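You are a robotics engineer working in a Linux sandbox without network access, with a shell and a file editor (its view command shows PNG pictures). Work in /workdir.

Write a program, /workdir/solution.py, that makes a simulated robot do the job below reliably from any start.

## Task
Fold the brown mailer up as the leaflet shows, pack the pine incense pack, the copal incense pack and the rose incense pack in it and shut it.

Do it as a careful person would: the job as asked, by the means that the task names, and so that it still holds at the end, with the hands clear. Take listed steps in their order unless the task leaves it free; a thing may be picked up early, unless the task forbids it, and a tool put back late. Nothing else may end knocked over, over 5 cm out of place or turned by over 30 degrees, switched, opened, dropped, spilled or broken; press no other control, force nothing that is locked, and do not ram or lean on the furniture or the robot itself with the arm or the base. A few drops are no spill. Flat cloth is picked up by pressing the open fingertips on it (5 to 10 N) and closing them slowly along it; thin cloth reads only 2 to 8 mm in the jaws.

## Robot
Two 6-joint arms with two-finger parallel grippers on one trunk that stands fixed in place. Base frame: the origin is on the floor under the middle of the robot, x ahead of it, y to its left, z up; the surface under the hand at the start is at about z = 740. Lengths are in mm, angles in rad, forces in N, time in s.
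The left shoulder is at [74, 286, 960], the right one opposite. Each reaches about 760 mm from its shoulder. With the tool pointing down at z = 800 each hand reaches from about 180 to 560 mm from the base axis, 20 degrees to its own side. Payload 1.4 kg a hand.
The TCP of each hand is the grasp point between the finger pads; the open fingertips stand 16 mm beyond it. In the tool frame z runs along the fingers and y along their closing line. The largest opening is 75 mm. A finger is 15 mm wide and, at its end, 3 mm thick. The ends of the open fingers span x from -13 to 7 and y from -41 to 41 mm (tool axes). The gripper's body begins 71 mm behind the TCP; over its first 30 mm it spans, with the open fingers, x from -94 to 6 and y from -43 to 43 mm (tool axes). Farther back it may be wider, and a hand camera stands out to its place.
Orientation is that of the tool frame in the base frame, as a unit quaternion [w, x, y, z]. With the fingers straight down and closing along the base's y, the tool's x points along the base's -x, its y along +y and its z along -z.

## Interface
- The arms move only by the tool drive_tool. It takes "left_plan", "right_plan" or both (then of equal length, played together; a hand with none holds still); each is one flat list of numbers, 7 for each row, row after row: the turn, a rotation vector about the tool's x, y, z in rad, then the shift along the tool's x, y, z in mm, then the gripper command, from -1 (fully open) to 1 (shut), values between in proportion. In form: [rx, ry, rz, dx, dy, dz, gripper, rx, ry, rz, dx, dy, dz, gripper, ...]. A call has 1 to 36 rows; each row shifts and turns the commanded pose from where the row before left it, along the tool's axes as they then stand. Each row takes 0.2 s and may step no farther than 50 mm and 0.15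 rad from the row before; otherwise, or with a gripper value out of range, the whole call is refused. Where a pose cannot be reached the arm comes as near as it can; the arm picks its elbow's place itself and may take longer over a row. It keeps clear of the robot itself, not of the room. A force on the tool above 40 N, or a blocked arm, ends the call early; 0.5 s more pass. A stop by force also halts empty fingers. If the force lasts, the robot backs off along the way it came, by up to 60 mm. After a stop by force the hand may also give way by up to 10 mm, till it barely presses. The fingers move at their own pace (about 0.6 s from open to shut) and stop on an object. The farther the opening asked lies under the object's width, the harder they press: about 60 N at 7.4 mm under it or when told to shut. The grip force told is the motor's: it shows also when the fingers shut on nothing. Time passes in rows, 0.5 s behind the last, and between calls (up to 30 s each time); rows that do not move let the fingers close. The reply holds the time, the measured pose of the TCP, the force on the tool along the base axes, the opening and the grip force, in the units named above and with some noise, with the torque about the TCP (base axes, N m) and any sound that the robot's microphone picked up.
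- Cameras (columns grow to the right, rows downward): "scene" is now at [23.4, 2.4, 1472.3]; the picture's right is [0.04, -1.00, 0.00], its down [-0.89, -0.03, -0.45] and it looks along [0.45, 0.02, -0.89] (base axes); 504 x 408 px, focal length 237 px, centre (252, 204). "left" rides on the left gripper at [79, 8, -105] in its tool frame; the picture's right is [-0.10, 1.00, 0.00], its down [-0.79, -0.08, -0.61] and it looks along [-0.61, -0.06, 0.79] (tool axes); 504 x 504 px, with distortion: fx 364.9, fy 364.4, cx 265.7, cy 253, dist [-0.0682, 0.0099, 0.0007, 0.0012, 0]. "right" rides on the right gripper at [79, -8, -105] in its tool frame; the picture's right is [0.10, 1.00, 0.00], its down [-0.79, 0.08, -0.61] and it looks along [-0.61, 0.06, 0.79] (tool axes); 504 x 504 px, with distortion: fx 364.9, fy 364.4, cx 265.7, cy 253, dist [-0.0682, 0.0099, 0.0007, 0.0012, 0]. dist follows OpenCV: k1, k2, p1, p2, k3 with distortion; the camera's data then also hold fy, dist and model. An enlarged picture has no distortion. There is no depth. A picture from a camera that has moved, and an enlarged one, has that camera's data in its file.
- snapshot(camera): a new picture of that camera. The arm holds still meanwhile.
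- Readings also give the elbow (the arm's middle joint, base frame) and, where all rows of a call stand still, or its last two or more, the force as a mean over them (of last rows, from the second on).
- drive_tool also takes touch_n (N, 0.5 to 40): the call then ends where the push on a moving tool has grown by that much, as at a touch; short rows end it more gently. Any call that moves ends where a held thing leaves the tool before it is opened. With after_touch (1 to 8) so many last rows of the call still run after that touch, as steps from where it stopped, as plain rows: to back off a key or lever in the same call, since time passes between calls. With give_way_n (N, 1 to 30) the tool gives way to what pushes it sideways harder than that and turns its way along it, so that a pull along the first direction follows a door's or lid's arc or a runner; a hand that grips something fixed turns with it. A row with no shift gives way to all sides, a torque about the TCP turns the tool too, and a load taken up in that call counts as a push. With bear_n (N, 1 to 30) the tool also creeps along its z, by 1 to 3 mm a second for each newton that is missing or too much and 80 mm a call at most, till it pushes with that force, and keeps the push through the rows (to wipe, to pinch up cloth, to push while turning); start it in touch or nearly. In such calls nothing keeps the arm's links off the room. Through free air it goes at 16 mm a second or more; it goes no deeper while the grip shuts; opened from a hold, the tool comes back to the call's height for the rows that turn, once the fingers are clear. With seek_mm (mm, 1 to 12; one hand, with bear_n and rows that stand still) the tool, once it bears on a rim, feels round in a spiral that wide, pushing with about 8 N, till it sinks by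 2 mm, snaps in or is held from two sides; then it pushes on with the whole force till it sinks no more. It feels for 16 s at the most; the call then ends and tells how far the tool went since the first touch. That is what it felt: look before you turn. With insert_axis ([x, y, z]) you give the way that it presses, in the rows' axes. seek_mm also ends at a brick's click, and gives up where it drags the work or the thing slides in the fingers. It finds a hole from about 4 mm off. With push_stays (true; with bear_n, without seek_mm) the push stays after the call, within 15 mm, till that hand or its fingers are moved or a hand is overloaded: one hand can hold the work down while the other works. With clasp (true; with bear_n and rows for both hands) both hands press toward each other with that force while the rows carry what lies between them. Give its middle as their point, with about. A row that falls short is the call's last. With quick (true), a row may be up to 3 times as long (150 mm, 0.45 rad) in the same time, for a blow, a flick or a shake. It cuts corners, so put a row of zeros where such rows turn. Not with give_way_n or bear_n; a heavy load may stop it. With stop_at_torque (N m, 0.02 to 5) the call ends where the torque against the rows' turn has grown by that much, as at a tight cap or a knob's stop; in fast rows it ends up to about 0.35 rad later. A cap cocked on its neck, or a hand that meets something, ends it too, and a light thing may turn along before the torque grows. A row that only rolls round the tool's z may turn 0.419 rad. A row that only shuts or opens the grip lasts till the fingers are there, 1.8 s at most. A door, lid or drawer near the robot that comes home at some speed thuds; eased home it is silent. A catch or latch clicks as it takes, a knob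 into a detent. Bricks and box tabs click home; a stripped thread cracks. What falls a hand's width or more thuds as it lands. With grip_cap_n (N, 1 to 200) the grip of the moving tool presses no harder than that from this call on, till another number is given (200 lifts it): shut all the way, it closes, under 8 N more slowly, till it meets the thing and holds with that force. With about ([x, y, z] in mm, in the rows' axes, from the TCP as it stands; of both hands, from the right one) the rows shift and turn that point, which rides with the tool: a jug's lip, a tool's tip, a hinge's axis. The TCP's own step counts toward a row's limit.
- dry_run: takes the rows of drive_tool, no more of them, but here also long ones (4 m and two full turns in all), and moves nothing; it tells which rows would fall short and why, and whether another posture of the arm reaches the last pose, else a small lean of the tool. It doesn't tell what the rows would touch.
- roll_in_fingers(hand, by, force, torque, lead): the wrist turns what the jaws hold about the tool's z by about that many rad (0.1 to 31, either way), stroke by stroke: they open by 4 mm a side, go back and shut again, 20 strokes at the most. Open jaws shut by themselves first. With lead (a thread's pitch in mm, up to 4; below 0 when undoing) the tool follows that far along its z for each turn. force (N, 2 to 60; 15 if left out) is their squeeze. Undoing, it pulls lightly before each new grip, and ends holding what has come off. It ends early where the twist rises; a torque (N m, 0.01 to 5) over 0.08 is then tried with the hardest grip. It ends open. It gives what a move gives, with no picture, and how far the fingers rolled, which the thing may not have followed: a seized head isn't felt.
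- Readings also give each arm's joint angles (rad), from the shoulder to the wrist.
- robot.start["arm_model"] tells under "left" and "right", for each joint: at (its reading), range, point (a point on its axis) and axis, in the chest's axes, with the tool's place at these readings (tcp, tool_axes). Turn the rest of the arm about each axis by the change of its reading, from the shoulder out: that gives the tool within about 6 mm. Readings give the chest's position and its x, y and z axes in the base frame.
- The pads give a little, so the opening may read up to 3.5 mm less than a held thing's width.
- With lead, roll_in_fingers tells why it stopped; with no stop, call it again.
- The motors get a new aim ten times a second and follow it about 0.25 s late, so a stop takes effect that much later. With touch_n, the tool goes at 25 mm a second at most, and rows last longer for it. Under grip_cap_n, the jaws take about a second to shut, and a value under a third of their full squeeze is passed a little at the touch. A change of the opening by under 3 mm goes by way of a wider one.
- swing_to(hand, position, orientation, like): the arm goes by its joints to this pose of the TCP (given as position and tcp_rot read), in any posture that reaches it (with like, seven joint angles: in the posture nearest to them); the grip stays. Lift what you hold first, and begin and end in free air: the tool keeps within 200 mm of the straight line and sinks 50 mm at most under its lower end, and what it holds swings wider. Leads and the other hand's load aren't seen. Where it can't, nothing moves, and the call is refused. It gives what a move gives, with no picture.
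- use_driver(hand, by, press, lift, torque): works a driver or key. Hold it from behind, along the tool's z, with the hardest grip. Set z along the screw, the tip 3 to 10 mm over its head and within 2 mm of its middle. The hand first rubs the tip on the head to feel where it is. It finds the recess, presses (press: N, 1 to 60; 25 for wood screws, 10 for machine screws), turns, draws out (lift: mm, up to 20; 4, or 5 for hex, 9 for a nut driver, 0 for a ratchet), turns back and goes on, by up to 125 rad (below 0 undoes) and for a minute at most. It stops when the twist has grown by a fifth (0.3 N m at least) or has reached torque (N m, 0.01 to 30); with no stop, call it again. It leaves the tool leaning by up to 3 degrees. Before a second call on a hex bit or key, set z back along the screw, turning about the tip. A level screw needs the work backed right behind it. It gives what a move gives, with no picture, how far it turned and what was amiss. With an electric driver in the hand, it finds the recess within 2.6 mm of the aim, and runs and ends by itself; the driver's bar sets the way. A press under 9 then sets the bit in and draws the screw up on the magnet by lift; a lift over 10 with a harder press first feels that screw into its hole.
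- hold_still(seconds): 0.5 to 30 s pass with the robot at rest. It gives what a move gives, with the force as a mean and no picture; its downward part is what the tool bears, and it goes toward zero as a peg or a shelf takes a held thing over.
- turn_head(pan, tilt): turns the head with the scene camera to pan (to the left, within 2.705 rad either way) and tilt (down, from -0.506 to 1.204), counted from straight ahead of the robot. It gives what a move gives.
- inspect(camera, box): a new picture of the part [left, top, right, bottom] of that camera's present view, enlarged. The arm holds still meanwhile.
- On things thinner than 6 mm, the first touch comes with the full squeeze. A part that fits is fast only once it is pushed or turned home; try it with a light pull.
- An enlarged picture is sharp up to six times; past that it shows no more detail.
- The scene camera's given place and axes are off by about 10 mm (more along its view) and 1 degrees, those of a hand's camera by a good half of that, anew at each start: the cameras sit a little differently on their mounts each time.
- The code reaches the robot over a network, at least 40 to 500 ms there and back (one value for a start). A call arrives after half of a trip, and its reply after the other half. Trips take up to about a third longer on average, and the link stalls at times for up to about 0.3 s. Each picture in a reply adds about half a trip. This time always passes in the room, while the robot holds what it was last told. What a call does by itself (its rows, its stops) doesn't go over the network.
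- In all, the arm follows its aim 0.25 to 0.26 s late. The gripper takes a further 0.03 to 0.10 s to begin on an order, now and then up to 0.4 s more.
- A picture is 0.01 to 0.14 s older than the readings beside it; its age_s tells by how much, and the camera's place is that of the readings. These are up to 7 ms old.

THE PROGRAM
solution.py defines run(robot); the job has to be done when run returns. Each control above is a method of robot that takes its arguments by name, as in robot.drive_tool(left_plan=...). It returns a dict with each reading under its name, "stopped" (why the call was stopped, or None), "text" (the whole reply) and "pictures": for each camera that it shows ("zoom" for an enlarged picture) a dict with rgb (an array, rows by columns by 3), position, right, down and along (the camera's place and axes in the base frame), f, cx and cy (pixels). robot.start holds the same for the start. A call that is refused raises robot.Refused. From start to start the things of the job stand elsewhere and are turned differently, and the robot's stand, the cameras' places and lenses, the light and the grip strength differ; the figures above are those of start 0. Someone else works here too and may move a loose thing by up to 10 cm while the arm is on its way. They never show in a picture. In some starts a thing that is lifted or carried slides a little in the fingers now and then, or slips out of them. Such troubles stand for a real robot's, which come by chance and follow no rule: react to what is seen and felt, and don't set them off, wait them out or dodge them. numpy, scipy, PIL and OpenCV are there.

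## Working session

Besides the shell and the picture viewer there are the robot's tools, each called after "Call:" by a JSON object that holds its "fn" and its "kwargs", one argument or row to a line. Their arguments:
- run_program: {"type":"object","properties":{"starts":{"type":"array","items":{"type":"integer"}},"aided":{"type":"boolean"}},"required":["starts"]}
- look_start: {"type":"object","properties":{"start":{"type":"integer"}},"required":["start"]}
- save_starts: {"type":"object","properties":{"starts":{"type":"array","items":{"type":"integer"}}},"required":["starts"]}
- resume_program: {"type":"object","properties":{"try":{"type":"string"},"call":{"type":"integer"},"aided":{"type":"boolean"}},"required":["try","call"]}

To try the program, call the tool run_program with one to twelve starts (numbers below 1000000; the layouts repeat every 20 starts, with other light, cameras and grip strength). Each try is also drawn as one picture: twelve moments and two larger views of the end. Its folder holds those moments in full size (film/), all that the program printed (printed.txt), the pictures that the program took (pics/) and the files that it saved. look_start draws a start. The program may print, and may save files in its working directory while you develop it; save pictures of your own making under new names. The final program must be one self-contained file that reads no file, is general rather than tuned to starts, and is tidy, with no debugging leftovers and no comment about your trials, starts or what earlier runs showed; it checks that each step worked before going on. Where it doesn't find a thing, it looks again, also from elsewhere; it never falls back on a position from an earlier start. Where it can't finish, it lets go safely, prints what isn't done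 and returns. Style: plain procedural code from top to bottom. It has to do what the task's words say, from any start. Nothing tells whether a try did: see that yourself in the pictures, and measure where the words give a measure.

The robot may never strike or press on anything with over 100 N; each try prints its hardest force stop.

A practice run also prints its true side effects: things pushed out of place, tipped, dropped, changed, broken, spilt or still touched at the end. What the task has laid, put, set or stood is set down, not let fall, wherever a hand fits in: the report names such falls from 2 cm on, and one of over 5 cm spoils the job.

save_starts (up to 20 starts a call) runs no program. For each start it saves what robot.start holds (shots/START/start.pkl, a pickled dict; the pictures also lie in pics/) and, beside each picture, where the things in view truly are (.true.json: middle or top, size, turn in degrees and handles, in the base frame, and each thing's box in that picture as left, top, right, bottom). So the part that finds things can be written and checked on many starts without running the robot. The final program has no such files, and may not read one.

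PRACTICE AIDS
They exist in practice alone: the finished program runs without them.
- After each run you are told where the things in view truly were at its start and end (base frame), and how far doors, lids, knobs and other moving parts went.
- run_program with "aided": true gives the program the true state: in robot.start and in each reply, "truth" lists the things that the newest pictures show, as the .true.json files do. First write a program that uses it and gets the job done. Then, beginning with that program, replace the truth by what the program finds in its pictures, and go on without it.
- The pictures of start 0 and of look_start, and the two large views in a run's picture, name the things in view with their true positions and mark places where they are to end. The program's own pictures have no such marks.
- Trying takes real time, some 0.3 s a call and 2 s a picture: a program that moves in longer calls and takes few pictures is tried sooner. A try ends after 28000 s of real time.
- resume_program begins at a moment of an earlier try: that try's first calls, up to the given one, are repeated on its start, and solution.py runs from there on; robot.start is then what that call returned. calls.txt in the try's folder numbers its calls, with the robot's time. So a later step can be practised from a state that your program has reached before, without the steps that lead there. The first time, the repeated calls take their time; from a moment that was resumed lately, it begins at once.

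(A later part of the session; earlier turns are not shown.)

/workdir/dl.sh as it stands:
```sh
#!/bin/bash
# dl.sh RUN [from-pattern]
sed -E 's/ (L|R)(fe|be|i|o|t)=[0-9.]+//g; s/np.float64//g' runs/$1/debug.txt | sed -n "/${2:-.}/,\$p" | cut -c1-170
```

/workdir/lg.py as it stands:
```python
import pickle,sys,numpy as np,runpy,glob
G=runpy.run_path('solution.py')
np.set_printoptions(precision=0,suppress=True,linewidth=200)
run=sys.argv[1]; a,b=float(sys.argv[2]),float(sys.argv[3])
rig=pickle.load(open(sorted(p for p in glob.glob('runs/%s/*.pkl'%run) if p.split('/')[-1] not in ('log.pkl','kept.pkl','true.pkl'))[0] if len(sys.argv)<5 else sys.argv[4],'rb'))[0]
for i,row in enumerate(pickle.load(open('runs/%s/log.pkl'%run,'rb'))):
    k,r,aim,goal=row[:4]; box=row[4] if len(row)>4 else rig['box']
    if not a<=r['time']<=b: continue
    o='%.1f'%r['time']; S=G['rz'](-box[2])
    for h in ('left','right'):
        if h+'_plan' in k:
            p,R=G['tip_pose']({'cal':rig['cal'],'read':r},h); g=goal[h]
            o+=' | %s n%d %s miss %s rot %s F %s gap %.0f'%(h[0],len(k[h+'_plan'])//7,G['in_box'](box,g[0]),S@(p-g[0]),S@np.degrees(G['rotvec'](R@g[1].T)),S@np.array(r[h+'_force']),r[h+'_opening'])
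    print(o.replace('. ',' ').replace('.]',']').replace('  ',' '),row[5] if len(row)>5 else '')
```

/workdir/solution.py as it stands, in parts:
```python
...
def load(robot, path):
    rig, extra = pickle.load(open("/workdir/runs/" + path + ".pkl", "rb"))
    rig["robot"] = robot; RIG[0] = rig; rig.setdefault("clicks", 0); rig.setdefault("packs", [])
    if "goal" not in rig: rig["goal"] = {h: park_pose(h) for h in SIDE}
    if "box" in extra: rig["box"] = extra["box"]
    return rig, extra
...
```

```bash
cd /workdir && cat src/c_arm.py
```

```text
# ---------------------------------------------------------------- where the arms truly are
# An arm's calibration: joint offsets [0:6], sag of joints 2 to 5 [6:10], turn [10:13] and shift [13:16]
# of its foot, turn [16:19] and shift [19:22] of its camera on the mount.

CALIBRATION_SPREAD = np.r_[[0.05] * 6, 0.003, 0.004, 0.015, 0.015, 0.01, 0.01, 0.03, 20, 20, 5, [0.012] * 3, [6] * 3]
FINGER_CORNER = vec(6.0, 1.5, 15.5)


def camera_mount(hand):
    s = SIDE[hand]
    along = unit((-0.609, -0.0595 * s, 0.791))
    right = unit(np.cross((0, 0, -1), along) * (1, 1, 0))
    return vec(79, 8 * s, -105), np.c_[right, np.cross(along, right), along]


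def joint_errors(hand, cal, q):
    return cal[:6] + np.r_[0, cal[6:10] * weight_torques(hand, q)[1:5], 0]


def true_pose(hand, cal, p, R):
    """The TCP's true pose for a pose as the motors read it."""
    q = joints_for(hand, p, R)
    p, R = tool_at(hand, q + joint_errors(hand, cal, q))
    foot = rot(cal[10:13])
    return foot @ (p - shoulder(hand)) + shoulder(hand) + cal[13:16], foot @ R


def motor_pose(hand, cal, p, R):
    """The pose to command so that the TCP truly is at p, R."""
    foot = rot(cal[10:13])
    q = joints_for(hand, foot.T @ (p - shoulder(hand) - cal[13:16]) + shoulder(hand), foot.T @ R)
    return tool_at(hand, q - joint_errors(hand, cal, q - joint_errors(hand, cal, q)))


def true_mount(hand, cal):
    place, axes = camera_mount(hand)
    return place + cal[19:22], rot(cal[16:19]) @ axes


def true_view(hand, cal, view):
    """A hand camera's view with the camera where it truly is."""
    place, axes = camera_mount(hand)
    R = view["R"] @ axes.T
    R = rot(rotvec(R))
    p, R = true_pose(hand, cal, view["p"] - R @ place, R)
    place, axes = true_mount(hand, cal)
    return dict(view, p=p + R @ place, R=R @ axes)


def fingertip_pixels(views):
    """The two open fingertips, from pictures that show them before changing backgrounds."""
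    bright = np.percentile([v["rgb"][..., 0] for v in views], 85, axis=0).astype(np.float32)
    ground = np.percentile(bright[120:260, 150:380], 70)
    level = (ground + np.median(bright[bright < 0.55 * ground])) / 2
    tips = []
    for left, right in ((90, 265), (275, 470)):
        dark = cv2.resize(bright[:, left:right], None, fx=4, fy=4, interpolation=cv2.INTER_CUBIC) < level
        _, labels = cv2.connectedComponents(dark.astype(np.uint8))
        rows, columns = np.nonzero(labels == np.bincount(labels[1000:][dark[1000:]]).argmax())
        top = rows.min()
        tips.append(((columns[(rows >= top + 6) & (rows <= top + 12)].mean() + 0.5) / 4 + left - 0.5, top / 4 - 0.5))
    return np.array(tips)


def sighting(view, box, edges, x):
    """A camera pose measured on the blank, with the weights that its accuracy deserves."""
    seen = shifted(view, x)
    steps = np.diag([1e-4] * 3 + [0.03] * 3)
    base = edge_misses(seen, box, edges)
    slope = np.array([(edge_misses(shifted(seen, s), box, edges) - base) / s.max() for s in steps]).T
    spread = np.linalg.inv(slope.T @ slope / 0.6 ** 2) + np.diag([0.002] * 3 + [0.6] * 3) ** 2
    return seen["p"], seen["R"], np.linalg.cholesky(np.linalg.inv(spread)).T


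def fit_arm(hand, cal, sightings, tips=None):
    """Calibration that explains the sightings [(view as read, place, axes, weights)] and the fingertips."""
    corners = np.array([FINGER_CORNER * (1, s, 1) + (0, 37.5 * s, 0) for s in (-1, 1)])

    def misses(cal):
        out = [cal / CALIBRATION_SPREAD]
        for view, p, R, weights in sightings:
            model = true_view(hand, cal, view)
            out.append(weights @ np.r_[rotvec(model["R"] @ R.T), model["p"] - p])
        if tips is not None:
            p, R = true_mount(hand, cal)
            out.append((project(dict(sightings[0][0], p=p, R=R), corners) - tips).ravel() / 0.4)
        return np.concatenate(out)

    fit = least_squares(misses, cal, x_scale=CALIBRATION_SPREAD, loss="soft_l1", f_scale=2.5, max_nfev=15)
    return fit.x, fit.fun[22:]


# ---------------------------------------------------------------- moving
# A goal for a hand is (fingertip point, tool axes, opening, force that the tips exert), truly, in the room.

ROW_TIME = 0.2
JOINT_STIFFNESS = vec(80, 80, 80, 13, 13, 13)
NO_FORCE = np.zeros(3)


class Failed(Exception):
    """A step that could not be done."""


class Stopped(Failed):
    """A move that the robot has cut short."""


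def new_rig(robot):
    rig = {"robot": robot, "read": robot.start, "head": view_of(robot.start["pictures"]["scene"]),
           "scene": np.zeros(6), "cal": {h: np.zeros(22) for h in SIDE}, "goal": {}, "aim": {}, "trim": {},
           "box": vec(300, 0, 0), "folds": dict(FLAT), "clicks": 0, "packs": []}
    for hand in SIDE:
        restart_from_here(rig, hand, 75.0)
    return rig


def read_pose(rig, hand):
    w, x, y, z = rig["read"][hand + "_tcp_rot"]
    return np.array(rig["read"][hand + "_position"], float), Rotation.from_quat((x, y, z, w)).as_matrix()


def tip_pose(rig, hand):
    """Where the fingertips are now."""
    p, R = true_pose(hand, rig["cal"][hand], *read_pose(rig, hand))
    return p + R @ TIP, R


def restart_from_here(rig, hand, gap):
    rig["aim"][hand], rig["trim"][hand] = read_pose(rig, hand), np.zeros(3)
    rig["goal"][hand] = (*tip_pose(rig, hand), gap, NO_FORCE)


def command_for(rig, hand, goal):
    """The pose to command for a goal: the soft joints are led ahead by what the force bends them."""
    tip, R, _, force = goal
    p, R = motor_pose(hand, rig["cal"][hand], tip - R @ TIP, R)
    if not force.any():
        return p, R
    q = joints_for(hand, p, R)
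    torque = [np.cross(p + R @ TIP - t - L @ point, force) @ L @ axis / 1000
              for (L, t), point, axis in zip(links_at(hand, q), JOINT_POINT, JOINT_AXIS)]
    return tool_at(hand, q + torque / JOINT_STIFFNESS)


def between(a, b, share):
    return (a[0] + (b[0] - a[0]) * share, a[1] @ rot(rotvec(a[1].T @ b[1]) * share),
            a[2] + (b[2] - a[2]) * share, a[3] + (b[3] - a[3]) * share)


def rows_needed(a, b, speed):
    way = np.linalg.norm(b[0] - a[0]) + 3 * np.linalg.norm(b[3] - a[3])
    return max(1, int(np.ceil(max(way / min(speed * ROW_TIME, 42),
                                  np.linalg.norm(rotvec(a[1].T @ b[1])) / min(speed / 700, 0.135),
                                  abs(b[2] - a[2]) / min(speed * ROW_TIME * 2, 25)) - 1e-6)))


def within_reach(hand, p, R):
    """A pose that the joints allow: the fingertips stay where they are asked, the hand leans if it must."""
    q, low, high = joints_for(hand, p, R), np.maximum(JOINT_LOW, (-9, -9, 0.3, -9, -9, -9)) + 0.02, JOINT_HIGH - 0.02
    if ((q >= low) & (q <= high)).all():
        return p, R

    def misses(q):
        at, axes = tool_at(hand, q)
        return np.r_[at + axes @ TIP - p - R @ TIP, 25 * rotvec(axes @ R.T)]

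    return tool_at(hand, least_squares(misses, np.clip(q, low + 1e-3, high - 1e-3), bounds=(low, high), max_nfev=20).x)


def aim_for(rig, hand, goal):
    p, R = command_for(rig, hand, goal)
    return *within_reach(hand, p + rig["trim"][hand], R), goal[2], NO_FORCE


def reachable(hand, goal, margin=0.1):
    return reach_margin(hand, goal[0] - goal[1] @ TIP, goal[1]) > margin and room_margin(*goal[:2]) > 16


def plan_for(rig, hand, steps):
    rows = []
    for goal, (p, R, gap, _) in steps:
        p0, R0 = rig["aim"][hand]
        rows += [*rotvec(R0.T @ R), *R0.T @ (p - p0), np.clip(1 - gap / 37.5, -1, 1)]
        rig["aim"][hand], rig["goal"][hand] = (p, R), goal
    return [float(x) for x in rows]


def steps_for(rig, speed, paths):
    """Each hand's path cut into rows: the goal and the pose to command for it."""
    steps = {hand: [(rig["goal"][hand], (*rig["aim"][hand], rig["goal"][hand][2], NO_FORCE))] for hand in paths}
    for k in range(max(len(path) for path in paths.values())):
        legs = {hand: (steps[hand][-1][0], path[min(k, len(path) - 1)]) for hand, path in paths.items()}
        count = max(rows_needed(a, b, speed) for a, b in legs.values())
        for i in range(count):
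            goals = {hand: between(a, b, (i + 1) / count) for hand, (a, b) in legs.items()}
            aims = {hand: (steps[hand][-1][1], aim_for(rig, hand, goal)) for hand, goal in goals.items()}
            parts = int(max(max(np.linalg.norm(b[0] - a[0]) / 49, np.linalg.norm(rotvec(a[1].T @ b[1])) / 0.148)
                            for a, b in aims.values())) + 1
            for hand, (a, b) in aims.items():
                steps[hand] += [(goals[hand], between(a, b, (j + 1) / parts)) for j in range(parts)]
    return {hand: rows[1:] for hand, rows in steps.items()}


def drive(rig, speed=120.0, pause=0, cap=None, again=True, **paths):
    """Lead one or both hands through lists of goals, in step, at no more than speed (mm/s).

    After one stop by force, which a brisk touch can cause, or one row that falls a little short, the rest of the way is tried."""
    steps = {hand: rows + rows[-1:] * pause for hand, rows in steps_for(rig, speed, paths).items()}
    count = min(len(rows) for rows in steps.values())
    for first in range(0, count, 36):
        plans = {hand + "_plan": plan_for(rig, hand, rows[first:first + 36]) for hand, rows in steps.items()}
        rig["read"] = rig["robot"].drive_tool(**plans, **({"grip_cap_n": cap} if cap else {}))
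        rig["clicks"] += "heard: click" in rig["read"]["text"]
        stop = rig["read"]["stopped"] or "".join(re.findall("out of reach.*", rig["read"]["text"]))
        if stop:
            row = re.search(r"row (\d+)", stop)
            done = min(first + int(row.group(1)) if row else count, count) - 1
            rest = {hand: [rig["goal"][hand]] for hand in SIDE}
            for hand, rows in steps.items():
                rig["goal"][hand], rig["aim"][hand] = rows[done][0], rows[done][1][:2]
                rest[hand] = [goal for goal, _ in rows[done:]]
            if rig["read"]["stopped"]:
                for hand in paths if "left the tool" in stop else SIDE:
                    trim = rig["trim"][hand]
                    restart_from_here(rig, hand, rig["goal"][hand][2])
                    rig["trim"][hand] = trim
            if "left the tool" in stop:
                return drive(rig, speed, again=again, **{hand: rest[hand] for hand in paths})
            if again and "passed its limit" in stop:
                return drive(rig, speed / 2, pause, cap, False, **rest)
            short = re.search(r"short by ([\d.]+) mm and ([\d.]+) rad", stop)
            if again and short and float(short.group(1)) < 8 and float(short.group(2)) < 0.08:
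                return drive(rig, speed, pause, cap, False, **{hand: rest[hand][1:] or rest[hand] for hand in paths})
            raise Stopped(stop)


def grip(rig, hand, gap, cap=200):
    """Move the fingers alone, pressing no harder than cap (N); gives the opening."""
    tip, R, _, force = rig["goal"][hand]
    rig["goal"][hand] = tip, R, gap, force
    drive(rig, cap=cap, pause=1, **{hand: [rig["goal"][hand]]})
    return rig["read"][hand + "_opening"]


def travel(rig, speed=220.0, pause=0, **goals):
    """A long way through free air: the tips go straight, the wrists turn as their joints allow."""
    paths = {}
    for hand, goal in goals.items():
        a, b = (joints_for(hand, g[0] - g[1] @ TIP, g[1]) for g in (rig["goal"][hand], goal))
        steps = [between(rig["goal"][hand], goal, share) + (share,) for share in (1 / 3, 2 / 3)]
        paths[hand] = [(p, tool_at(hand, a + (b - a) * share)[1], gap, NO_FORCE) for p, _, gap, _, share in steps] + [goal]
        rig["trim"][hand] = np.zeros(3)
    drive(rig, speed, pause, **paths)


def settle(rig, *hands):
    """In free air: take up most of what the soft joints leave between goal and reading."""
    for hand in hands:
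        rig["trim"][hand] = rig["trim"][hand] + 0.6 * np.clip(rig["goal"][hand][0] - tip_pose(rig, hand)[0], -12, 12)
    drive(rig, **{hand: [rig["goal"][hand]] for hand in hands})


def look(rig, hand):
    return true_view(hand, rig["cal"][hand], view_of(rig["robot"].snapshot(camera=hand)["pictures"][hand]))


def look_down(rig, centre, half_width):
    """An enlarged view from the head of the place around a point."""
    whole = shifted(rig["head"], rig["scene"])
    x, y = project(whole, np.asarray(centre, float))
    w = half_width * whole["f"][0] / ((centre - whole["p"]) @ whole["R"][:, 2])
    w = min(w, 250)
    x, y = np.clip(x, w, 504 - w), np.clip(y, 0.81 * w, 408 - 0.81 * w)
    reply = rig["robot"].inspect(camera="scene", box=[int(x - w), int(y - 0.81 * w), int(x + w), int(y + 0.81 * w)])
    return shifted(view_of(reply["pictures"]["zoom"]), rig["scene"])


def park_pose(hand, wider=0):
    return vec(290 - wider, (430 + wider) * SIDE[hand], 960), rz(-30 * SIDE[hand]) @ DOWN, 75.0, NO_FORCE
```

```bash
cd /workdir && python3 - <<'E'
import pickle,numpy as np,runpy
G=runpy.run_path('solution.py'); np.set_printoptions(precision=2,suppress=True,linewidth=200)
print(G['JOINT_LOW'],G['JOINT_HIGH'])
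for s in (137,143,154,152):
    L=pickle.load(open('runs/077_start%d/log.pkl'%s,'rb'))
    import glob
    rig=pickle.load(open(sorted(glob.glob('runs/077_start%d/s*.pkl'%s))[0],'rb'))[0]
    print(s,{h:rig['cal'][h][:10] for h in ('left','right')})
    for i,row in enumerate(L):
        k=row[0]
        if k.get('grip_cap_n') in (10,14) and i>2:
            h='left' if 'left_plan' in k else 'right'; g=row[3][h]
            if g[3][2]>-20: continue
            print('  ',h,k['grip_cap_n'],row[4],np.array(row[1][h+'_joint angles']),'cmd',G['joints_for'](h,*row[2][h]))
E
./dl.sh 077_start142 | head -120
```

```text
[-2.58 -1.53  0.04 -1.53 -1.53 -2.06] [2.58 2.06 3.05 1.53 1.53 2.06]
137 {'left': array([-0.  ,  0.  ,  0.  ,  0.04, -0.02, -0.02,  0.  ,  0.  ,  0.01, -0.  ]), 'right': array([0.01, 0.  , 0.02, 0.01, 0.02, 0.01, 0.  , 0.  , 0.01, 0.02])}
   right 14 [323.58 -41.19  50.84] [ 0.55  0.46  0.    2.23  0.45  1.37 -1.92] cmd [ 0.57  0.56  2.27  0.37 -0.26 -1.91]
   right 10 [381.96 -50.02  -0.2 ] [0.05 0.41 0.   2.33 0.17 1.53 0.06] cmd [ 0.09  0.54  2.36  0.14 -0.1   0.09]
   right 10 [384.38 -43.56  -1.98] [0.07 0.41 0.   2.33 0.15 1.54 0.11] cmd [ 0.09  0.5   2.37  0.18 -0.06  0.12]
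   right 10 [383.19 -46.36  -2.13] [0.06 0.41 0.   2.33 0.15 1.54 0.1 ] cmd [ 0.08  0.5   2.38  0.17 -0.07  0.12]
   right 10 [382.12 -50.32  -2.22] [0.05 0.41 0.   2.34 0.14 1.54 0.1 ] cmd [ 0.07  0.49  2.38  0.17 -0.07  0.11]
   right 10 [381.22 -53.19  -2.34] [0.04 0.4  0.   2.35 0.14 1.53 0.09] cmd [ 0.06  0.49  2.39  0.17 -0.07  0.1 ]
   right 10 [379.85 -57.04  -2.29] [0.02 0.4  0.   2.36 0.13 1.53 0.07] cmd [ 0.05  0.48  2.4   0.17 -0.07  0.08]
   left 10 [379.07 -60.57  -2.13] [0.44 0.49 0.   2.18 0.16 1.65 0.34] cmd [-0.44  0.59  2.23  0.23 -0.08 -0.36]
   left 10 [378.52 -51.53  -2.88] [0.41 0.48 0.   2.2  0.14 1.64 0.3 ] cmd [-0.4   0.58  2.24  0.22 -0.07 -0.31]
   left 10 [378.44 -42.56  -3.59] [0.39 0.48 0.   2.2  0.14 1.63 0.26] cmd [-0.38  0.58  2.25  0.22 -0.06 -0.27]
   left 10 [378.95 -36.15  -4.08] [0.36 0.48 0.   2.21 0.12 1.62 0.23] cmd [-0.35  0.58  2.26  0.21 -0.05 -0.23]
   left 10 [378.76 -28.79  -4.65] [0.33 0.48 0.   2.21 0.13 1.61 0.19] cmd [-0.33  0.58  2.26  0.22 -0.04 -0.2 ]
   left 10 [378.74 -19.89  -5.46] [0.3  0.48 0.   2.21 0.13 1.59 0.15] cmd [-0.28  0.57  2.26  0.21 -0.03 -0.15]
   left 10 [378.73 -10.37  -6.14] [0.28 0.48 0.   2.22 0.11 1.59 0.12] cmd [-0.27  0.57  2.27  0.22 -0.02 -0.12]
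143 {'left': array([-0.01,  0.  , -0.01, -0.04, -0.  , -0.01,  0.  ,  0.  ,  0.01,  0.02]), 'right': array([-0.01, -0.02,  0.  , -0.04,  0.04, -0.05,  0.  ,  0.  ,  0.01,  0.01])}
   left 14 [339.28  -3.02  46.93] [0.99 1.   0.   1.22 0.79 1.64 0.24] cmd [-0.96  1.15  1.27  0.79 -0.12 -0.22]
   right 10 [380.58   3.74  -0.26] [0.24 0.44 0.   2.28 0.24 1.55 0.28] cmd [ 0.25  0.54  2.32  0.2  -0.05  0.28]
   left 10 [380.22   1.76  -0.1 ] [0.21 0.41 0.   2.33 0.23 1.58 0.21] cmd [-0.22  0.51  2.34  0.22  0.01 -0.23]
154 {'left': array([ 0.01, -0.03,  0.  , -0.1 ,  0.04,  0.  ,  0.  ,  0.  ,  0.01,  0.01]), 'right': array([-0.01, -0.01,  0.01,  0.03, -0.01,  0.06,  0.  ,  0.  ,  0.01,  0.02])}
   left 14 [333.08  53.82  48.08] [0.92 0.89 0.   1.44 0.73 1.68 0.18] cmd [-0.9   1.03  1.49  0.69 -0.14 -0.17]
   right 10 [369.63  48.78   0.8 ] [0.43 0.42 0.   2.31 0.15 1.64 0.33] cmd [0.45 0.5  2.35 0.18 0.05 0.35]
   left 10 [369.91  47.69   0.72] [0.07 0.45 0.   2.29 0.29 1.6  0.09] cmd [-0.1   0.54  2.33  0.22  0.03 -0.11]
   left 10 [369.62  47.04   1.03] [0.08 0.43 0.   2.31 0.3  1.59 0.1 ] cmd [-0.1   0.53  2.35  0.22  0.03 -0.12]
152 {'left': array([ 0.01, -0.01,  0.01, -0.03, -0.01,  0.01,  0.  ,  0.  ,  0.01,  0.01]), 'right': array([ 0.01, -0.  , -0.01,  0.02, -0.01, -0.07,  0.  ,  0.  ,  0.01,  0.02])}
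   right 14 [330.39 -72.47  46.17] [ 0.47  0.38  0.    2.36  0.43  1.36 -1.83] cmd [ 0.48  0.46  2.39  0.34 -0.23 -1.84]
   right 10 [376.45 -61.79  -0.63] [0.01 0.37 0.   2.4  0.14 1.56 0.11] cmd [ 0.02  0.46  2.45  0.14 -0.06  0.12]
   right 10 [375.11 -64.74  -0.91] [-0.    0.36  0.    2.42  0.13  1.55  0.1 ] cmd [ 0.01  0.45  2.47  0.14 -0.06  0.11]
   left 10 [374.88 -66.8   -0.84] [0.43 0.51 0.   2.16 0.27 1.62 0.41] cmd [-0.42  0.6   2.21  0.25 -0.01 -0.41]
left 13 rms 1.12 [-0.  -0.7  0.3 -1.3 -0.9  2.5] [ 0.4 -0.2 -0.7 -0.1]
right 12 rms 0.90 [-0.3  0.5  0.2  2.3 -1.7 -1.2] [ 0.   0.3  0.6 -0.4]
box [282.8 -66.  -27.5] [282.8 -66.  -27.5] 229 95.1
   packs [ 460.4 -368.7   -0.8] 0.87 [ 490.1 -310.3    1.5] 0.72 [249.1 228.8 -22.1] 0.65 [ 610.8 -130.7  -89.5] 0.36 [619.3 149.2  71.5] 0.37
   locate [ 0.2 -0.1 -0. ] {'back': 0, 'lid': 1} missed 0.000
   plan -20.0 0 [array([240., 316.,   0.])]
   pack [249.1 228.8 -22.1] -16 [-20.6   7.8  -0.5] 0.76
   packs [ 460.4 -368.7   -0.8] 0.69 [259.7 313.1   0. ] 0.60 [ 490.1 -310.3    1.5] 0.62 [ 610.8 -130.7  -89.5] 0.35 [620.1 150.3  70.8] 0.36
   locate [ 0. -0.  0.] {'back': 0, 'lid': 1} missed 0.000
== sliding the blank into reach 131s call 79
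   table [array([120.5, 133.5,   0.3]), array([ 123.9, -135.3,    1.5])] [ 123. -134.    0.]
   slide [274.1 -73.2 -27.5] [301.6 -46.6  10.8] {'left': [3, 15, 21], 'right': [24, 24, 18]} [array([ 15.4, -18.8,   0.7]), array([ 0.1, -2.2,  0.9])]  | 315 -59 742 yaw
   slide [274.1 -73.2 -27.5] [301.6 -46.6  10.8] {'left': [3, 15, 21], 'right': [24, 24, 18]} [array([ 3.9, -3.9,  1. ]), array([ 1.2, -0.8,  1.1])]  | 314 -60 742 yaw -8
   locate [  6.6 -11.2  -1.6] {'back': 0, 'lid': 1} missed 0.000
   true  | 313 -61 742 yaw -81 tilt 0 | mine [308.1 -57.8   9.2]
== sliding the blank into reach 154s call 88
   table [array([122.3, 132. ,   0.3]), array([ -55.2, -162.4,    1.8])] [ -55. -162.    0.]
   slide [308.1 -57.8   9.2] [329. -20.  49.] {'left': [18, 24, 24], 'right': [24, 24, 21]} [array([ 32.3, -20.3,   1.1]), array([-1. , -6.7,  2. ])]  | 345 -33 742 yaw -
   slide [308.1 -57.8   9.2] [329. -20.  49.] {'left': [18, 24, 24], 'right': [24, 24, 21]} [array([-14.6,   9.2,   2.5]), array([ 4.6, -1.8,  2.3])]  | 344 -31 742 yaw -
   slide [308.1 -57.8   9.2] [329. -20.  49.] {'left': [18, 24, 24], 'right': [24, 24, 21]} [array([-17.9,   9.4,   2.2]), array([ 4.4, -1.3,  2. ])]  | 344 -31 742 yaw -
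   locate [11.1 -8.1 -1.2] {'back': -1, 'lid': 1} missed 0.000
   true  | 344 -31 742 yaw -42 tilt 0 | mine [340.1 -28.1  47.8]
== raising the back wall 178s call 99
   landed 3.8
   load -0.26 lead 0.5
   pinch gap 68.1  | 344 -32 742 yaw -42 tilt 0
   pinch gap 67.3 F=18.4 | 344 -32 741 yaw -42 tilt 0
   pinch gap 0.0 B=-2.9 F=3.2 LID=-1.6 | 351 -29 744 yaw -45 tilt 3
   locate [16.2 13.2  0.6] {'front': 10, 'back': -1, 'lid': 1} missed 0.000
   true  | 360 -18 742 yaw -42 tilt 1 | mine [356.2 -14.9  48.4]
== raising the back wall 212s call 111
   table [array([124.3, 133.1,   1.4]), array([  53.8, -159.9,    4.2])] [  55. -162.    0.]
   slide [356.2 -14.9  48.4] [329. -20.  49.] {'left': [24, 24, 24], 'right': [3, 6, 6]} [array([21.3,  1.2,  1.6]), array([7.9, 2.7, 3.8])]  | 350 -17 742 yaw -43 tilt 0
   slide [356.2 -14.9  48.4] [329. -20.  49.] {'left': [24, 24, 24], 'right': [3, 6, 6]} [array([15.9, -1. ,  1.9]), array([-0.2,  0.4,  4.2])]  | 343 -19 742 yaw -43 til
   slide [356.2 -14.9  48.4] [329. -20.  49.] {'left': [24, 24, 24], 'right': [3, 6, 6]} [array([-5.6, -2.3,  2.2]), array([-2.7, -0.8,  3.9])]  | 338 -25 742 yaw -41 til
   locate [ 4.2 -2.4  0.2] {'front': 11, 'back': 0, 'lid': 1} missed 0.000
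   true  | 338 -25 742 yaw -41 tilt 0 | mine [333.2 -22.4  49.2]
== raising the back wall 235s call 122
   landed 4.6
   landed 3.3
   load -0.21 lead 0.5
   pinch gap 67.0 F=10.2 | 337 -26 742 yaw -41 tilt 0
   pinch gap 66.6 F=28.2 | 337 -26 741 yaw -41 tilt 0
   pinch gap 0.0 B=-0.7 F=10.8 | 342 -25 750 yaw -44 tilt 11
   locate [ 7.9  3.3 -2.3] {'front': 16, 'back': 0, 'lid': 0} missed 0.000
   true  | 346 -22 742 yaw -43 tilt 0 | mine [341.  -19.1  46.8]
== raising the back wall 274s call 135
   landed 3.2
   load 0.94 lead 0.5
   load -0.74 lead 3.0
   load -0.16 lead 1.0
   pinch gap 67.0 F=15.2 | 345 -23 742 yaw -44 tilt 0
   pinch gap 65.9 F=33.9 | 345 -23 742 yaw -44 tilt 0
   !! 300s stopped in row 10 (right hand): the force on the tool passed its limit at 40 N (the readings are from after the stop); the commanded pose is now the measured o
   !! 300s stopped in row 10 (right hand): the force on the tool passed its limit at 40 N (the readings are from after the stop); the commanded pose is now the measured o
STOPPED raise_back stopped in row 10 (right hand): the force on the tool passed its limit at 40 N (the readings are from after the stop); the commanded pose is now the me
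 left aim [247.1 246.6 159.2] at [247.1 246.6 159.2] F [0.5, 0.9, 0.6] gap 0.0 stopped in row 10 (right hand): the force on the tool passed its limit at 40 N (the reading
 right aim [-62.  -62.8  28.8] at [-62.  -62.8  28.8] F [1.9, 0.7, 1.8] gap 57.4 stopped in row 10 (right hand): the force on the tool passed its limit at 40 N (the readi
   locate [15.7 16.5  1.8] {'front': 29, 'back': 0, 'lid': 1} missed 0.000
   true  | 361 -5 742 yaw -41 tilt 0 | mine [356.7  -2.7  48.7]
== raising the back wall 308s call 149
   table [array([123.1, 132.3,   2. ]), array([  53.2, -161.4,    4.5])] [  55. -162.    0.]
   slide [356.7  -2.7  48.7] [329. -20.  49.] {'left': [24, 24, 24], 'right': [0, 6, 6]} [array([16.9,  5. ,  1.5]), array([4.2, 0.9, 4.2])]  | 345 -13 742 yaw -43 tilt 0
   slide [356.7  -2.7  48.7] [329. -20.  49.] {'left': [24, 24, 24], 'right': [0, 6, 6]} [array([10.6,  0.1,  1.8]), array([0.9, 0.3, 4. ])]  | 341 -17 742 yaw -42 tilt 0
   slide [356.7  -2.7  48.7] [329. -20.  49.] {'left': [24, 24, 24], 'right': [0, 6, 6]} [array([ 3.3, -4.6,  2. ]), array([-3.2, -3.1,  4. ])]  | 336 -22 742 yaw -41 til
   locate [0.5 0.  0.1] {'front': 30, 'back': 0, 'lid': 1} missed 0.000
   true  | 334 -23 742 yaw -41 tilt 0 | mine [329.5 -20.   49.1]
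== raising the back wall 330s call 159
   landed 4.1
   load 0.84 lead 0.5
   load -0.69 lead 3.0
   load -0.28 lead 1.0
   pinch gap 58.5 F=30.7 | 331 -26 742 yaw -42 tilt 0
   pinch gap 22.6 F=83.0 | 331 -26 741 yaw -42 tilt 0
   locate [ 2.5 -1.4  0.7] {'front': 46, 'back': 0, 'lid': 1} missed 0.000
   true  | 337 -24 742 yaw -40 tilt 0 | mine [332.  -21.4  49.8]
== raising the back wall 359s call 171
   landed 3.9
   load 0.73 lead 0.5
   load -0.59 lead 2.7
   load 0.56 lead 0.7
   load -0.66 lead 2.3
   pinch gap 2.2 F=81.9 | 332 -29 741 yaw -41 tilt 0
   locate [ 0.2 -0.   0.9] {'front': 46, 'back': 0, 'lid': 1} missed 0.001
   true  | 337 -24 742 yaw -39 tilt 0 | mine [332.1 -21.4  50.7]
FAILED raising the back wall didn't succeed ([('raising the back wall', 359.0)], ['fold_walls:1984', 'repeat:1909'])
```

```bash
cd /workdir && python3 lg.py 077_start137 540 574 | cut -c1-150; python3 - <<'E'
import pickle,numpy as np,runpy
G=runpy.run_path('solution.py'); np.set_printoptions(precision=2,suppress=True,linewidth=200)
L=pickle.load(open('runs/077_start137/log.pkl','rb'))
for row in L:
    r=row[1]
    if 540<r['time']<574 and 'left_plan' in row[0]:
        print(r['time'],np.array(r['left_joint angles']),'cmd',G['joints_for']('left',*row[2]['left']),r['left_ft_torque'])
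E
```

```text
543.0 | l n6 [-41 229 60] miss [11 -8 7] rot [-3 -4 -0] F [-3 2 1] gap 73 F=57.1 Li=-1.0 Lt=1.1 Rfe=1.1 Ri=16.5 Rt=-1.4 | 389 -53 742 yaw -93 tilt 0
544.3 | l n3 [-28 227  9] miss [ 10 -10  6] rot [-3 -3 -0] F [-4 2 2] gap 73 B=46.9 F=57.1 Li=-1.0 Lt=1.1 Rfe=1.1 Ri=16.5 Rt=-1.4 | 389 -53 742 yaw -9
545.1 | l n1 [-28 227  9] miss [ 8 -6 2] rot [-3 -4 0] F [ 1 -2 0] gap 73 B=46.9 F=57.1 Li=-1.0 Lt=0.9 Rfe=1.1 Ri=16.5 Rt=-1.4 | 389 -53 741 yaw -93 t
547.2 | l n7 [-26 227  2] miss [ 2 -5 1] rot [-1 -3 -1] F [-3 -2 28] gap 72 B=46.9 F=57.1 Rfe=1.1 Ri=16.5 Rt=-1.4 | 389 -53 742 yaw -93 tilt 0
550.7 | l n14 [-26 227  2] miss [ 2 -3 1] rot [-2 -2 -1] F [-4 -4 28] gap 72 B=46.9 F=57.1 Rfe=1.1 Ri=16.6 Rt=-1.4 | 389 -53 742 yaw -93 tilt 0
554.1 | l n14 [-26 227  2] miss [ 3 -2 2] rot [-3 -2 -1] F [-3 -3 28] gap 72 B=46.9 F=57.1 Rfe=1.1 Ri=16.6 Rt=-1.4 | 389 -52 742 yaw -93 tilt 0
557.6 | l n14 [-26 227  2] miss [ 3 -1 2] rot [-3 -2 -1] F [-4 -4 28] gap 72 B=46.8 F=57.1 Rfe=1.1 Ri=16.6 Rt=-1.4 | 389 -52 742 yaw -93 tilt 0
558.7 | l n2 [-26 227  2] miss [ 4 -3 3] rot [-3 -3 -1] F [-5 1 27] gap 72 B=46.8 F=57.1 Rfe=1.1 Ri=16.6 Rt=-1.4 | 389 -52 742 yaw -93 tilt 0
559.8 | l n2 [-26 227  3] miss [ 4 -4 1] rot [-4 -3 -1] F [-3 -1 27] gap 72 B=46.8 F=57.1 Rfe=1.1 Ri=16.6 Rt=-1.4 | 389 -52 742 yaw -93 tilt 0
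560.9 | l n2 [-26 227  5] miss [ 4 -4 -2] rot [-4 -3 -2] F [-2 -1 24] gap 72 B=46.8 F=57.1 Rfe=1.1 Ri=16.6 Rt=-1.4 | 389 -52 742 yaw -93 tilt 0
561.9 | l n2 [-26 227  6] miss [ 4 -6 -3] rot [-5 -2 -2] F [-2 2 23] gap 72 B=46.8 F=57.1 Rfe=1.1 Ri=16.6 Rt=-1.4 | 389 -52 742 yaw -93 tilt 0
567.8 | l n2 [-26 227  6] miss [ 4 -6 -3] rot [-5 -2 -2] F [-1 2 23] gap 71 B=46.8 F=57.1 Rfe=1.1 Ri=16.6 Rt=-1.4 | 389 -52 742 yaw -93 tilt 0
569.6 | l n6 [-26 221 18] miss [ 5 -11 -6] rot [-8 -2 -0] F [-0 -0 18] gap 47 B=46.8 F=57.1 Li=-1.1 Lt=1.4 Rfe=1.1 Ri=16.6 Rt=-1.4 | 389 -51 742 yaw -
571.7 | l n7 [-51 230 100] miss [ 3 11 -1] rot [-2 -4 -0] F [-1 -0 -1] gap 73 F=56.9 Li=-1.0 Lt=1.1 Rfe=1.1 Ri=16.7 Rt=-1.3 | 389 -44 742 yaw -94 tilt
573.5 | l n6 [-67 363 160] miss [ 4 -6 -3] rot [-2 -3 0] F [-4 -2 -2] gap 73 | r n6 [ -33 -316 160] miss [-2 -5 -3] rot [-0 0 -0] F [ 2 -3 0] gap 75 L
543.0 [0.37 0.25 0.   2.22 0.3  1.56 0.31] cmd [-0.37  0.28  2.19  0.38 -0.01 -0.31] [0.02, 0.05, -0.09]
544.3 [0.37 0.44 0.   2.22 0.13 1.56 0.31] cmd [-0.37  0.46  2.19  0.2  -0.01 -0.3 ] [0.03, 0.06, -0.06]
545.1 [0.36 0.44 0.   2.24 0.1  1.56 0.3 ] cmd [-0.36  0.45  2.23  0.17 -0.01 -0.29] [0.05, 0.04, 0.01]
547.2 [0.37 0.47 0.   2.24 0.1  1.58 0.3 ] cmd [-0.35  0.58  2.29  0.2  -0.03 -0.28] [1.04, 0.1, 0.17]
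550.7 [0.36 0.47 0.   2.24 0.1  1.56 0.29] cmd [-0.34  0.58  2.29  0.19 -0.03 -0.27] [0.99, 0.12, 0.2]
554.1 [0.35 0.46 0.   2.24 0.1  1.55 0.28] cmd [-0.33  0.58  2.3   0.19 -0.03 -0.25] [0.99, 0.05, 0.13]
557.6 [0.35 0.46 0.   2.24 0.09 1.54 0.28] cmd [-0.32  0.58  2.3   0.19 -0.03 -0.24] [1.04, 0.03, 0.24]
558.7 [0.35 0.46 0.   2.24 0.09 1.54 0.28] cmd [-0.33  0.57  2.3   0.17  0.03 -0.25] [1.01, 0.04, 0.14]
559.8 [0.37 0.47 0.   2.23 0.11 1.57 0.28] cmd [-0.35  0.57  2.28  0.19 -0.   -0.27] [1.05, 0.06, 0.19]
560.9 [0.4  0.48 0.   2.21 0.13 1.62 0.29] cmd [-0.38  0.58  2.26  0.2  -0.04 -0.29] [0.89, 0.04, 0.08]
561.9 [0.41 0.48 0.   2.2  0.15 1.64 0.3 ] cmd [-0.4   0.58  2.24  0.22 -0.07 -0.31] [0.22, 0.12, -0.09]
567.8 [0.41 0.48 0.   2.2  0.14 1.64 0.3 ] cmd [-0.4   0.58  2.24  0.22 -0.07 -0.31] [0.21, 0.12, -0.06]
569.6 [0.59 0.61 0.   1.97 0.44 1.96 0.48] cmd [-0.58  0.71  2.01  0.46 -0.38 -0.49] [-0.3, 0.19, -0.07]
571.7 [0.33 0.1  0.   2.24 0.43 1.55 0.27] cmd [-0.32  0.13  2.21  0.52  0.   -0.26] [0.05, -0.06, 0.01]
573.5 [-0.25  0.23  0.    1.89  1.02  1.16 -0.29] cmd [0.24 0.26 1.84 1.09 0.36 0.28] [0.06, -0.03, 0.09]
```

```bash
cd /workdir && python3 lg.py 077_start142 178 212 | cut -c1-190;  python3 lg.py 077_start142 274 308 | cut -c1-190; ls runs/077_start142/film
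```

```text
184.2 | r n18 [-88 -72 60] miss [-1 -1 0] rot [ 0 0 -1] F [ 4 -2 -1] gap 73  | 344 -31 742 yaw -42 tilt 0
185.7 | r n3 [-86 -62  9] miss [-1 -3 1] rot [ 0 -0 -1] F [-1 -0 1] gap 73  | 344 -31 742 yaw -42 tilt 0
186.8 | r n1 [-86 -62  9] miss [-1 -1 -1] rot [ 0 -0 -1] F [-0 -0 -0] gap 73  | 344 -31 742 yaw -42 tilt 0
189.1 | r n7 [-85 -60  2] miss [-4 1 -1] rot [ 1 1 -1] F [-1 1 23] gap 73  | 344 -31 742 yaw -42 tilt 0
190.4 | r n2 [-85 -60  2] miss [-0 0 0] rot [ 0 0 -1] F [-4 0 22] gap 73  | 344 -31 742 yaw -42 tilt 0
196.5 | r n2 [-85 -60  2] miss [0 0 0] rot [ 0 -0 -1] F [-3 -1 22] gap 68  | 344 -32 742 yaw -42 tilt 0
198.6 | r n6 [-82 -60 12] miss [ 1 -0 -0] rot [ 1 -0 -1] F [-5 1 19] gap 67 F=18.4 | 344 -32 741 yaw -42 tilt 0
201.4 | r n8 [-76 -60 24] miss [ 8 -3 1] rot [-2 -4 -2] F [ 3 -1 0] gap 62 F=12.5 | 355 -26 742 yaw -44 tilt 0
204.9 | l n13 [258 248 160] miss [-0 0 -0] rot [ 0 0 -0] F [1 0 1] gap 0 | r n13 [-76 -60 24] miss [ 21 -2 -23] rot [-0 -5 1] F [ 3 -2 13] gap 0 B=-2.9 F=3.2 LID=-1.6 Ro=0.7 | 351 -29 744 ya
207.6 | r n9 [-89 -81 100] miss [ 2 5 -8] rot [0 0 0] F [ 4 -1 -0] gap 73 F=10.2 | 360 -18 742 yaw -42 tilt 1
274.0 | l n18 [264 232 160] miss [ 1 1 -1] rot [0 0 0] F [ 1 1 -0] gap 0 | r n18 [-251 -212 160] miss [ 0 -1 -9] rot [ 0 -1 1] F [-0 4 -1] gap 73  | 346 -22 742 yaw -43 tilt 0
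281.1 | r n18 [-88 -72 60] miss [ 6 2 -5] rot [ 1 -1 -0] F [-0 1 2] gap 73 F=15.2 | 346 -22 742 yaw -43 tilt 0
282.6 | r n3 [-86 -62  9] miss [ 4 2 -4] rot [ 1 -1 0] F [-1 -1 1] gap 73 F=15.2 | 346 -22 742 yaw -43 tilt 0
283.7 | r n1 [-86 -62  9] miss [ 2 1 -4] rot [ 1 -1 0] F [-1 1 1] gap 73 F=15.2 | 346 -22 742 yaw -43 tilt 0
286.0 | r n7 [-85 -60  2] miss [-3 2 -1] rot [1 0 0] F [ 2 1 25] gap 72 F=15.2 | 346 -22 742 yaw -43 tilt 0
287.3 | r n2 [-85 -60  2] miss [1 2 0] rot [ 1 -0 1] F [-2 0 24] gap 73 F=15.2 | 346 -22 742 yaw -43 tilt 0
288.6 | r n2 [-85 -60  3] miss [ 2 2 -1] rot [ 1 -1 0] F [-8 -0 24] gap 72 F=15.2 | 346 -22 742 yaw -43 tilt 0
289.9 | r n2 [-85 -60  2] miss [ 2 2 -0] rot [ 1 -0 0] F [-2 0 25] gap 72 F=15.2 | 346 -22 742 yaw -43 tilt 0
291.9 | r n2 [-85 -60  2] miss [ 1 1 -1] rot [ 1 -1 0] F [-4 0 24] gap 67 F=15.2 | 345 -23 742 yaw -44 tilt 0
294.5 | r n6 [-82 -60 13] miss [ 2 2 -1] rot [ 1 -1 0] F [-3 0 19] gap 66 F=33.9 | 345 -23 742 yaw -44 tilt 0
297.2 | r n8 [-75 -60 25] miss [ 2 -1 2] rot [ 0 -5 -1] F [-8 2 10] gap 62 F=55.2 | 346 -22 741 yaw -44 tilt 0
300.0 | l n12 [246 246 160] miss [ 1 1 -1] rot [ 0 -0 -0] F [1 0 1] gap 0 | r n12 [-75 -60 25] miss [13 -3 4] rot [-1 -7 -1] F [ 2 -1 2] gap 57 F=54.4 | 356 -14 741 yaw -44 tilt 0
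303.2 | r n9 [-29 -75 110] miss [-6 1 -7] rot [ -2 -11  1] F [-1 -0 -2] gap 75 F=28.8 | 361 -5 742 yaw -41 tilt 0
307.8 | l n18 [247 247 160] miss [-1 0 -0] rot [0 0 0] F [-1 -0 -1] gap 18 | r n18 [-249 -218 160] miss [ 0 -1 0] rot [-0 0 1] F [ 4 -4 1] gap 75  | 361 -5 742 yaw -41 tilt 0
00_0s.png
01_16s.png
02_39s.png
03_60s.png
04_86s.png
05_113s.png
06_147s.png
07_178s.png
08_226s.png
09_274s.png
10_344s.png
11_391s.png
```

```bash
cd /workdir && cat > pu2.py <<'E'
import pickle,sys,numpy as np,runpy,glob
G=runpy.run_path('solution.py'); np.set_printoptions(precision=1,suppress=True,linewidth=200)
rows=[]
for run in sys.argv[1:]:
    P=sorted(glob.glob(run+'/s[0-9]*.pkl'))
    if not P: continue
    rig=pickle.load(open(P[0],'rb'))[0]; L=pickle.load(open(run+'/log.pkl','rb'))
    for i,row in enumerate(L):
        k=row[0]
        if k.get('grip_cap_n') in (10,11,12,13,14) and i>2:
            h='left' if 'left_plan' in k else 'right'; g=row[3][h]
            if g[3][2]>-20: continue
            box=row[4]; front=box[2]>25; out=np.array((-1,0,0.)) if front else np.array((0,G['SIDE'][h],0.)); edge=118.5 if front else 260
            def st(j):
                p,R=G['tip_pose']({'cal':rig['cal'],'read':L[j][1]},h); r=L[j][1]; y=G['rz'](-box[2])@R[:,1]; y=y*np.sign(y@out); c=G['in_box'](box,p); gap=r[h+'_opening']
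                return (c+y*gap/2)@out-edge,(c-y*gap/2)@out-edge,(c+y*gap/2)[2],(c-y*gap/2)[2],np.degrees(np.arcsin(y[2])),gap,np.array(r[h+'_ft_torque'])@G['rz'](box[2])@np.cross(out,(0,0,1))
            b,c=st(i-1),st(i); nxt=[L[j][1][h+'_opening'] for j in (i+1,i+2,i+3)]; d=st(i+1)
            ok=c[5]>58 and nxt[0]>58 and nxt[1]>58
            rows.append((front,run[-3:],h,b,c,d,nxt,ok))
for f,run,h,b,c,d,n,ok in sorted(rows,key=lambda r:r[:3]):
    print('F' if f else 'S',run,h[0],'outer %4.1f z %4.1f inner z %4.1f roll %4.1f tq %5.2f | gap %4.1f outer %4.1f inner %5.1f | gap %2.0f inner %5.1f | %2.0f'%(b[0],b[2],b[3],b[4],b[6],c[5],c[0],c[1],n[0],d[1],n[1]),'' if ok else 'FAIL')
E
python3 pu2.py runs/077_start*
```

```text
Traceback (most recent call last):
  File "/workdir/pu2.py", line 17, in <module>
    b,c=st(i-1),st(i); nxt=[L[j][1][h+'_opening'] for j in (i+1,i+2,i+3)]; d=st(i+1)
                            ~^^^
IndexError: list index out of range
```

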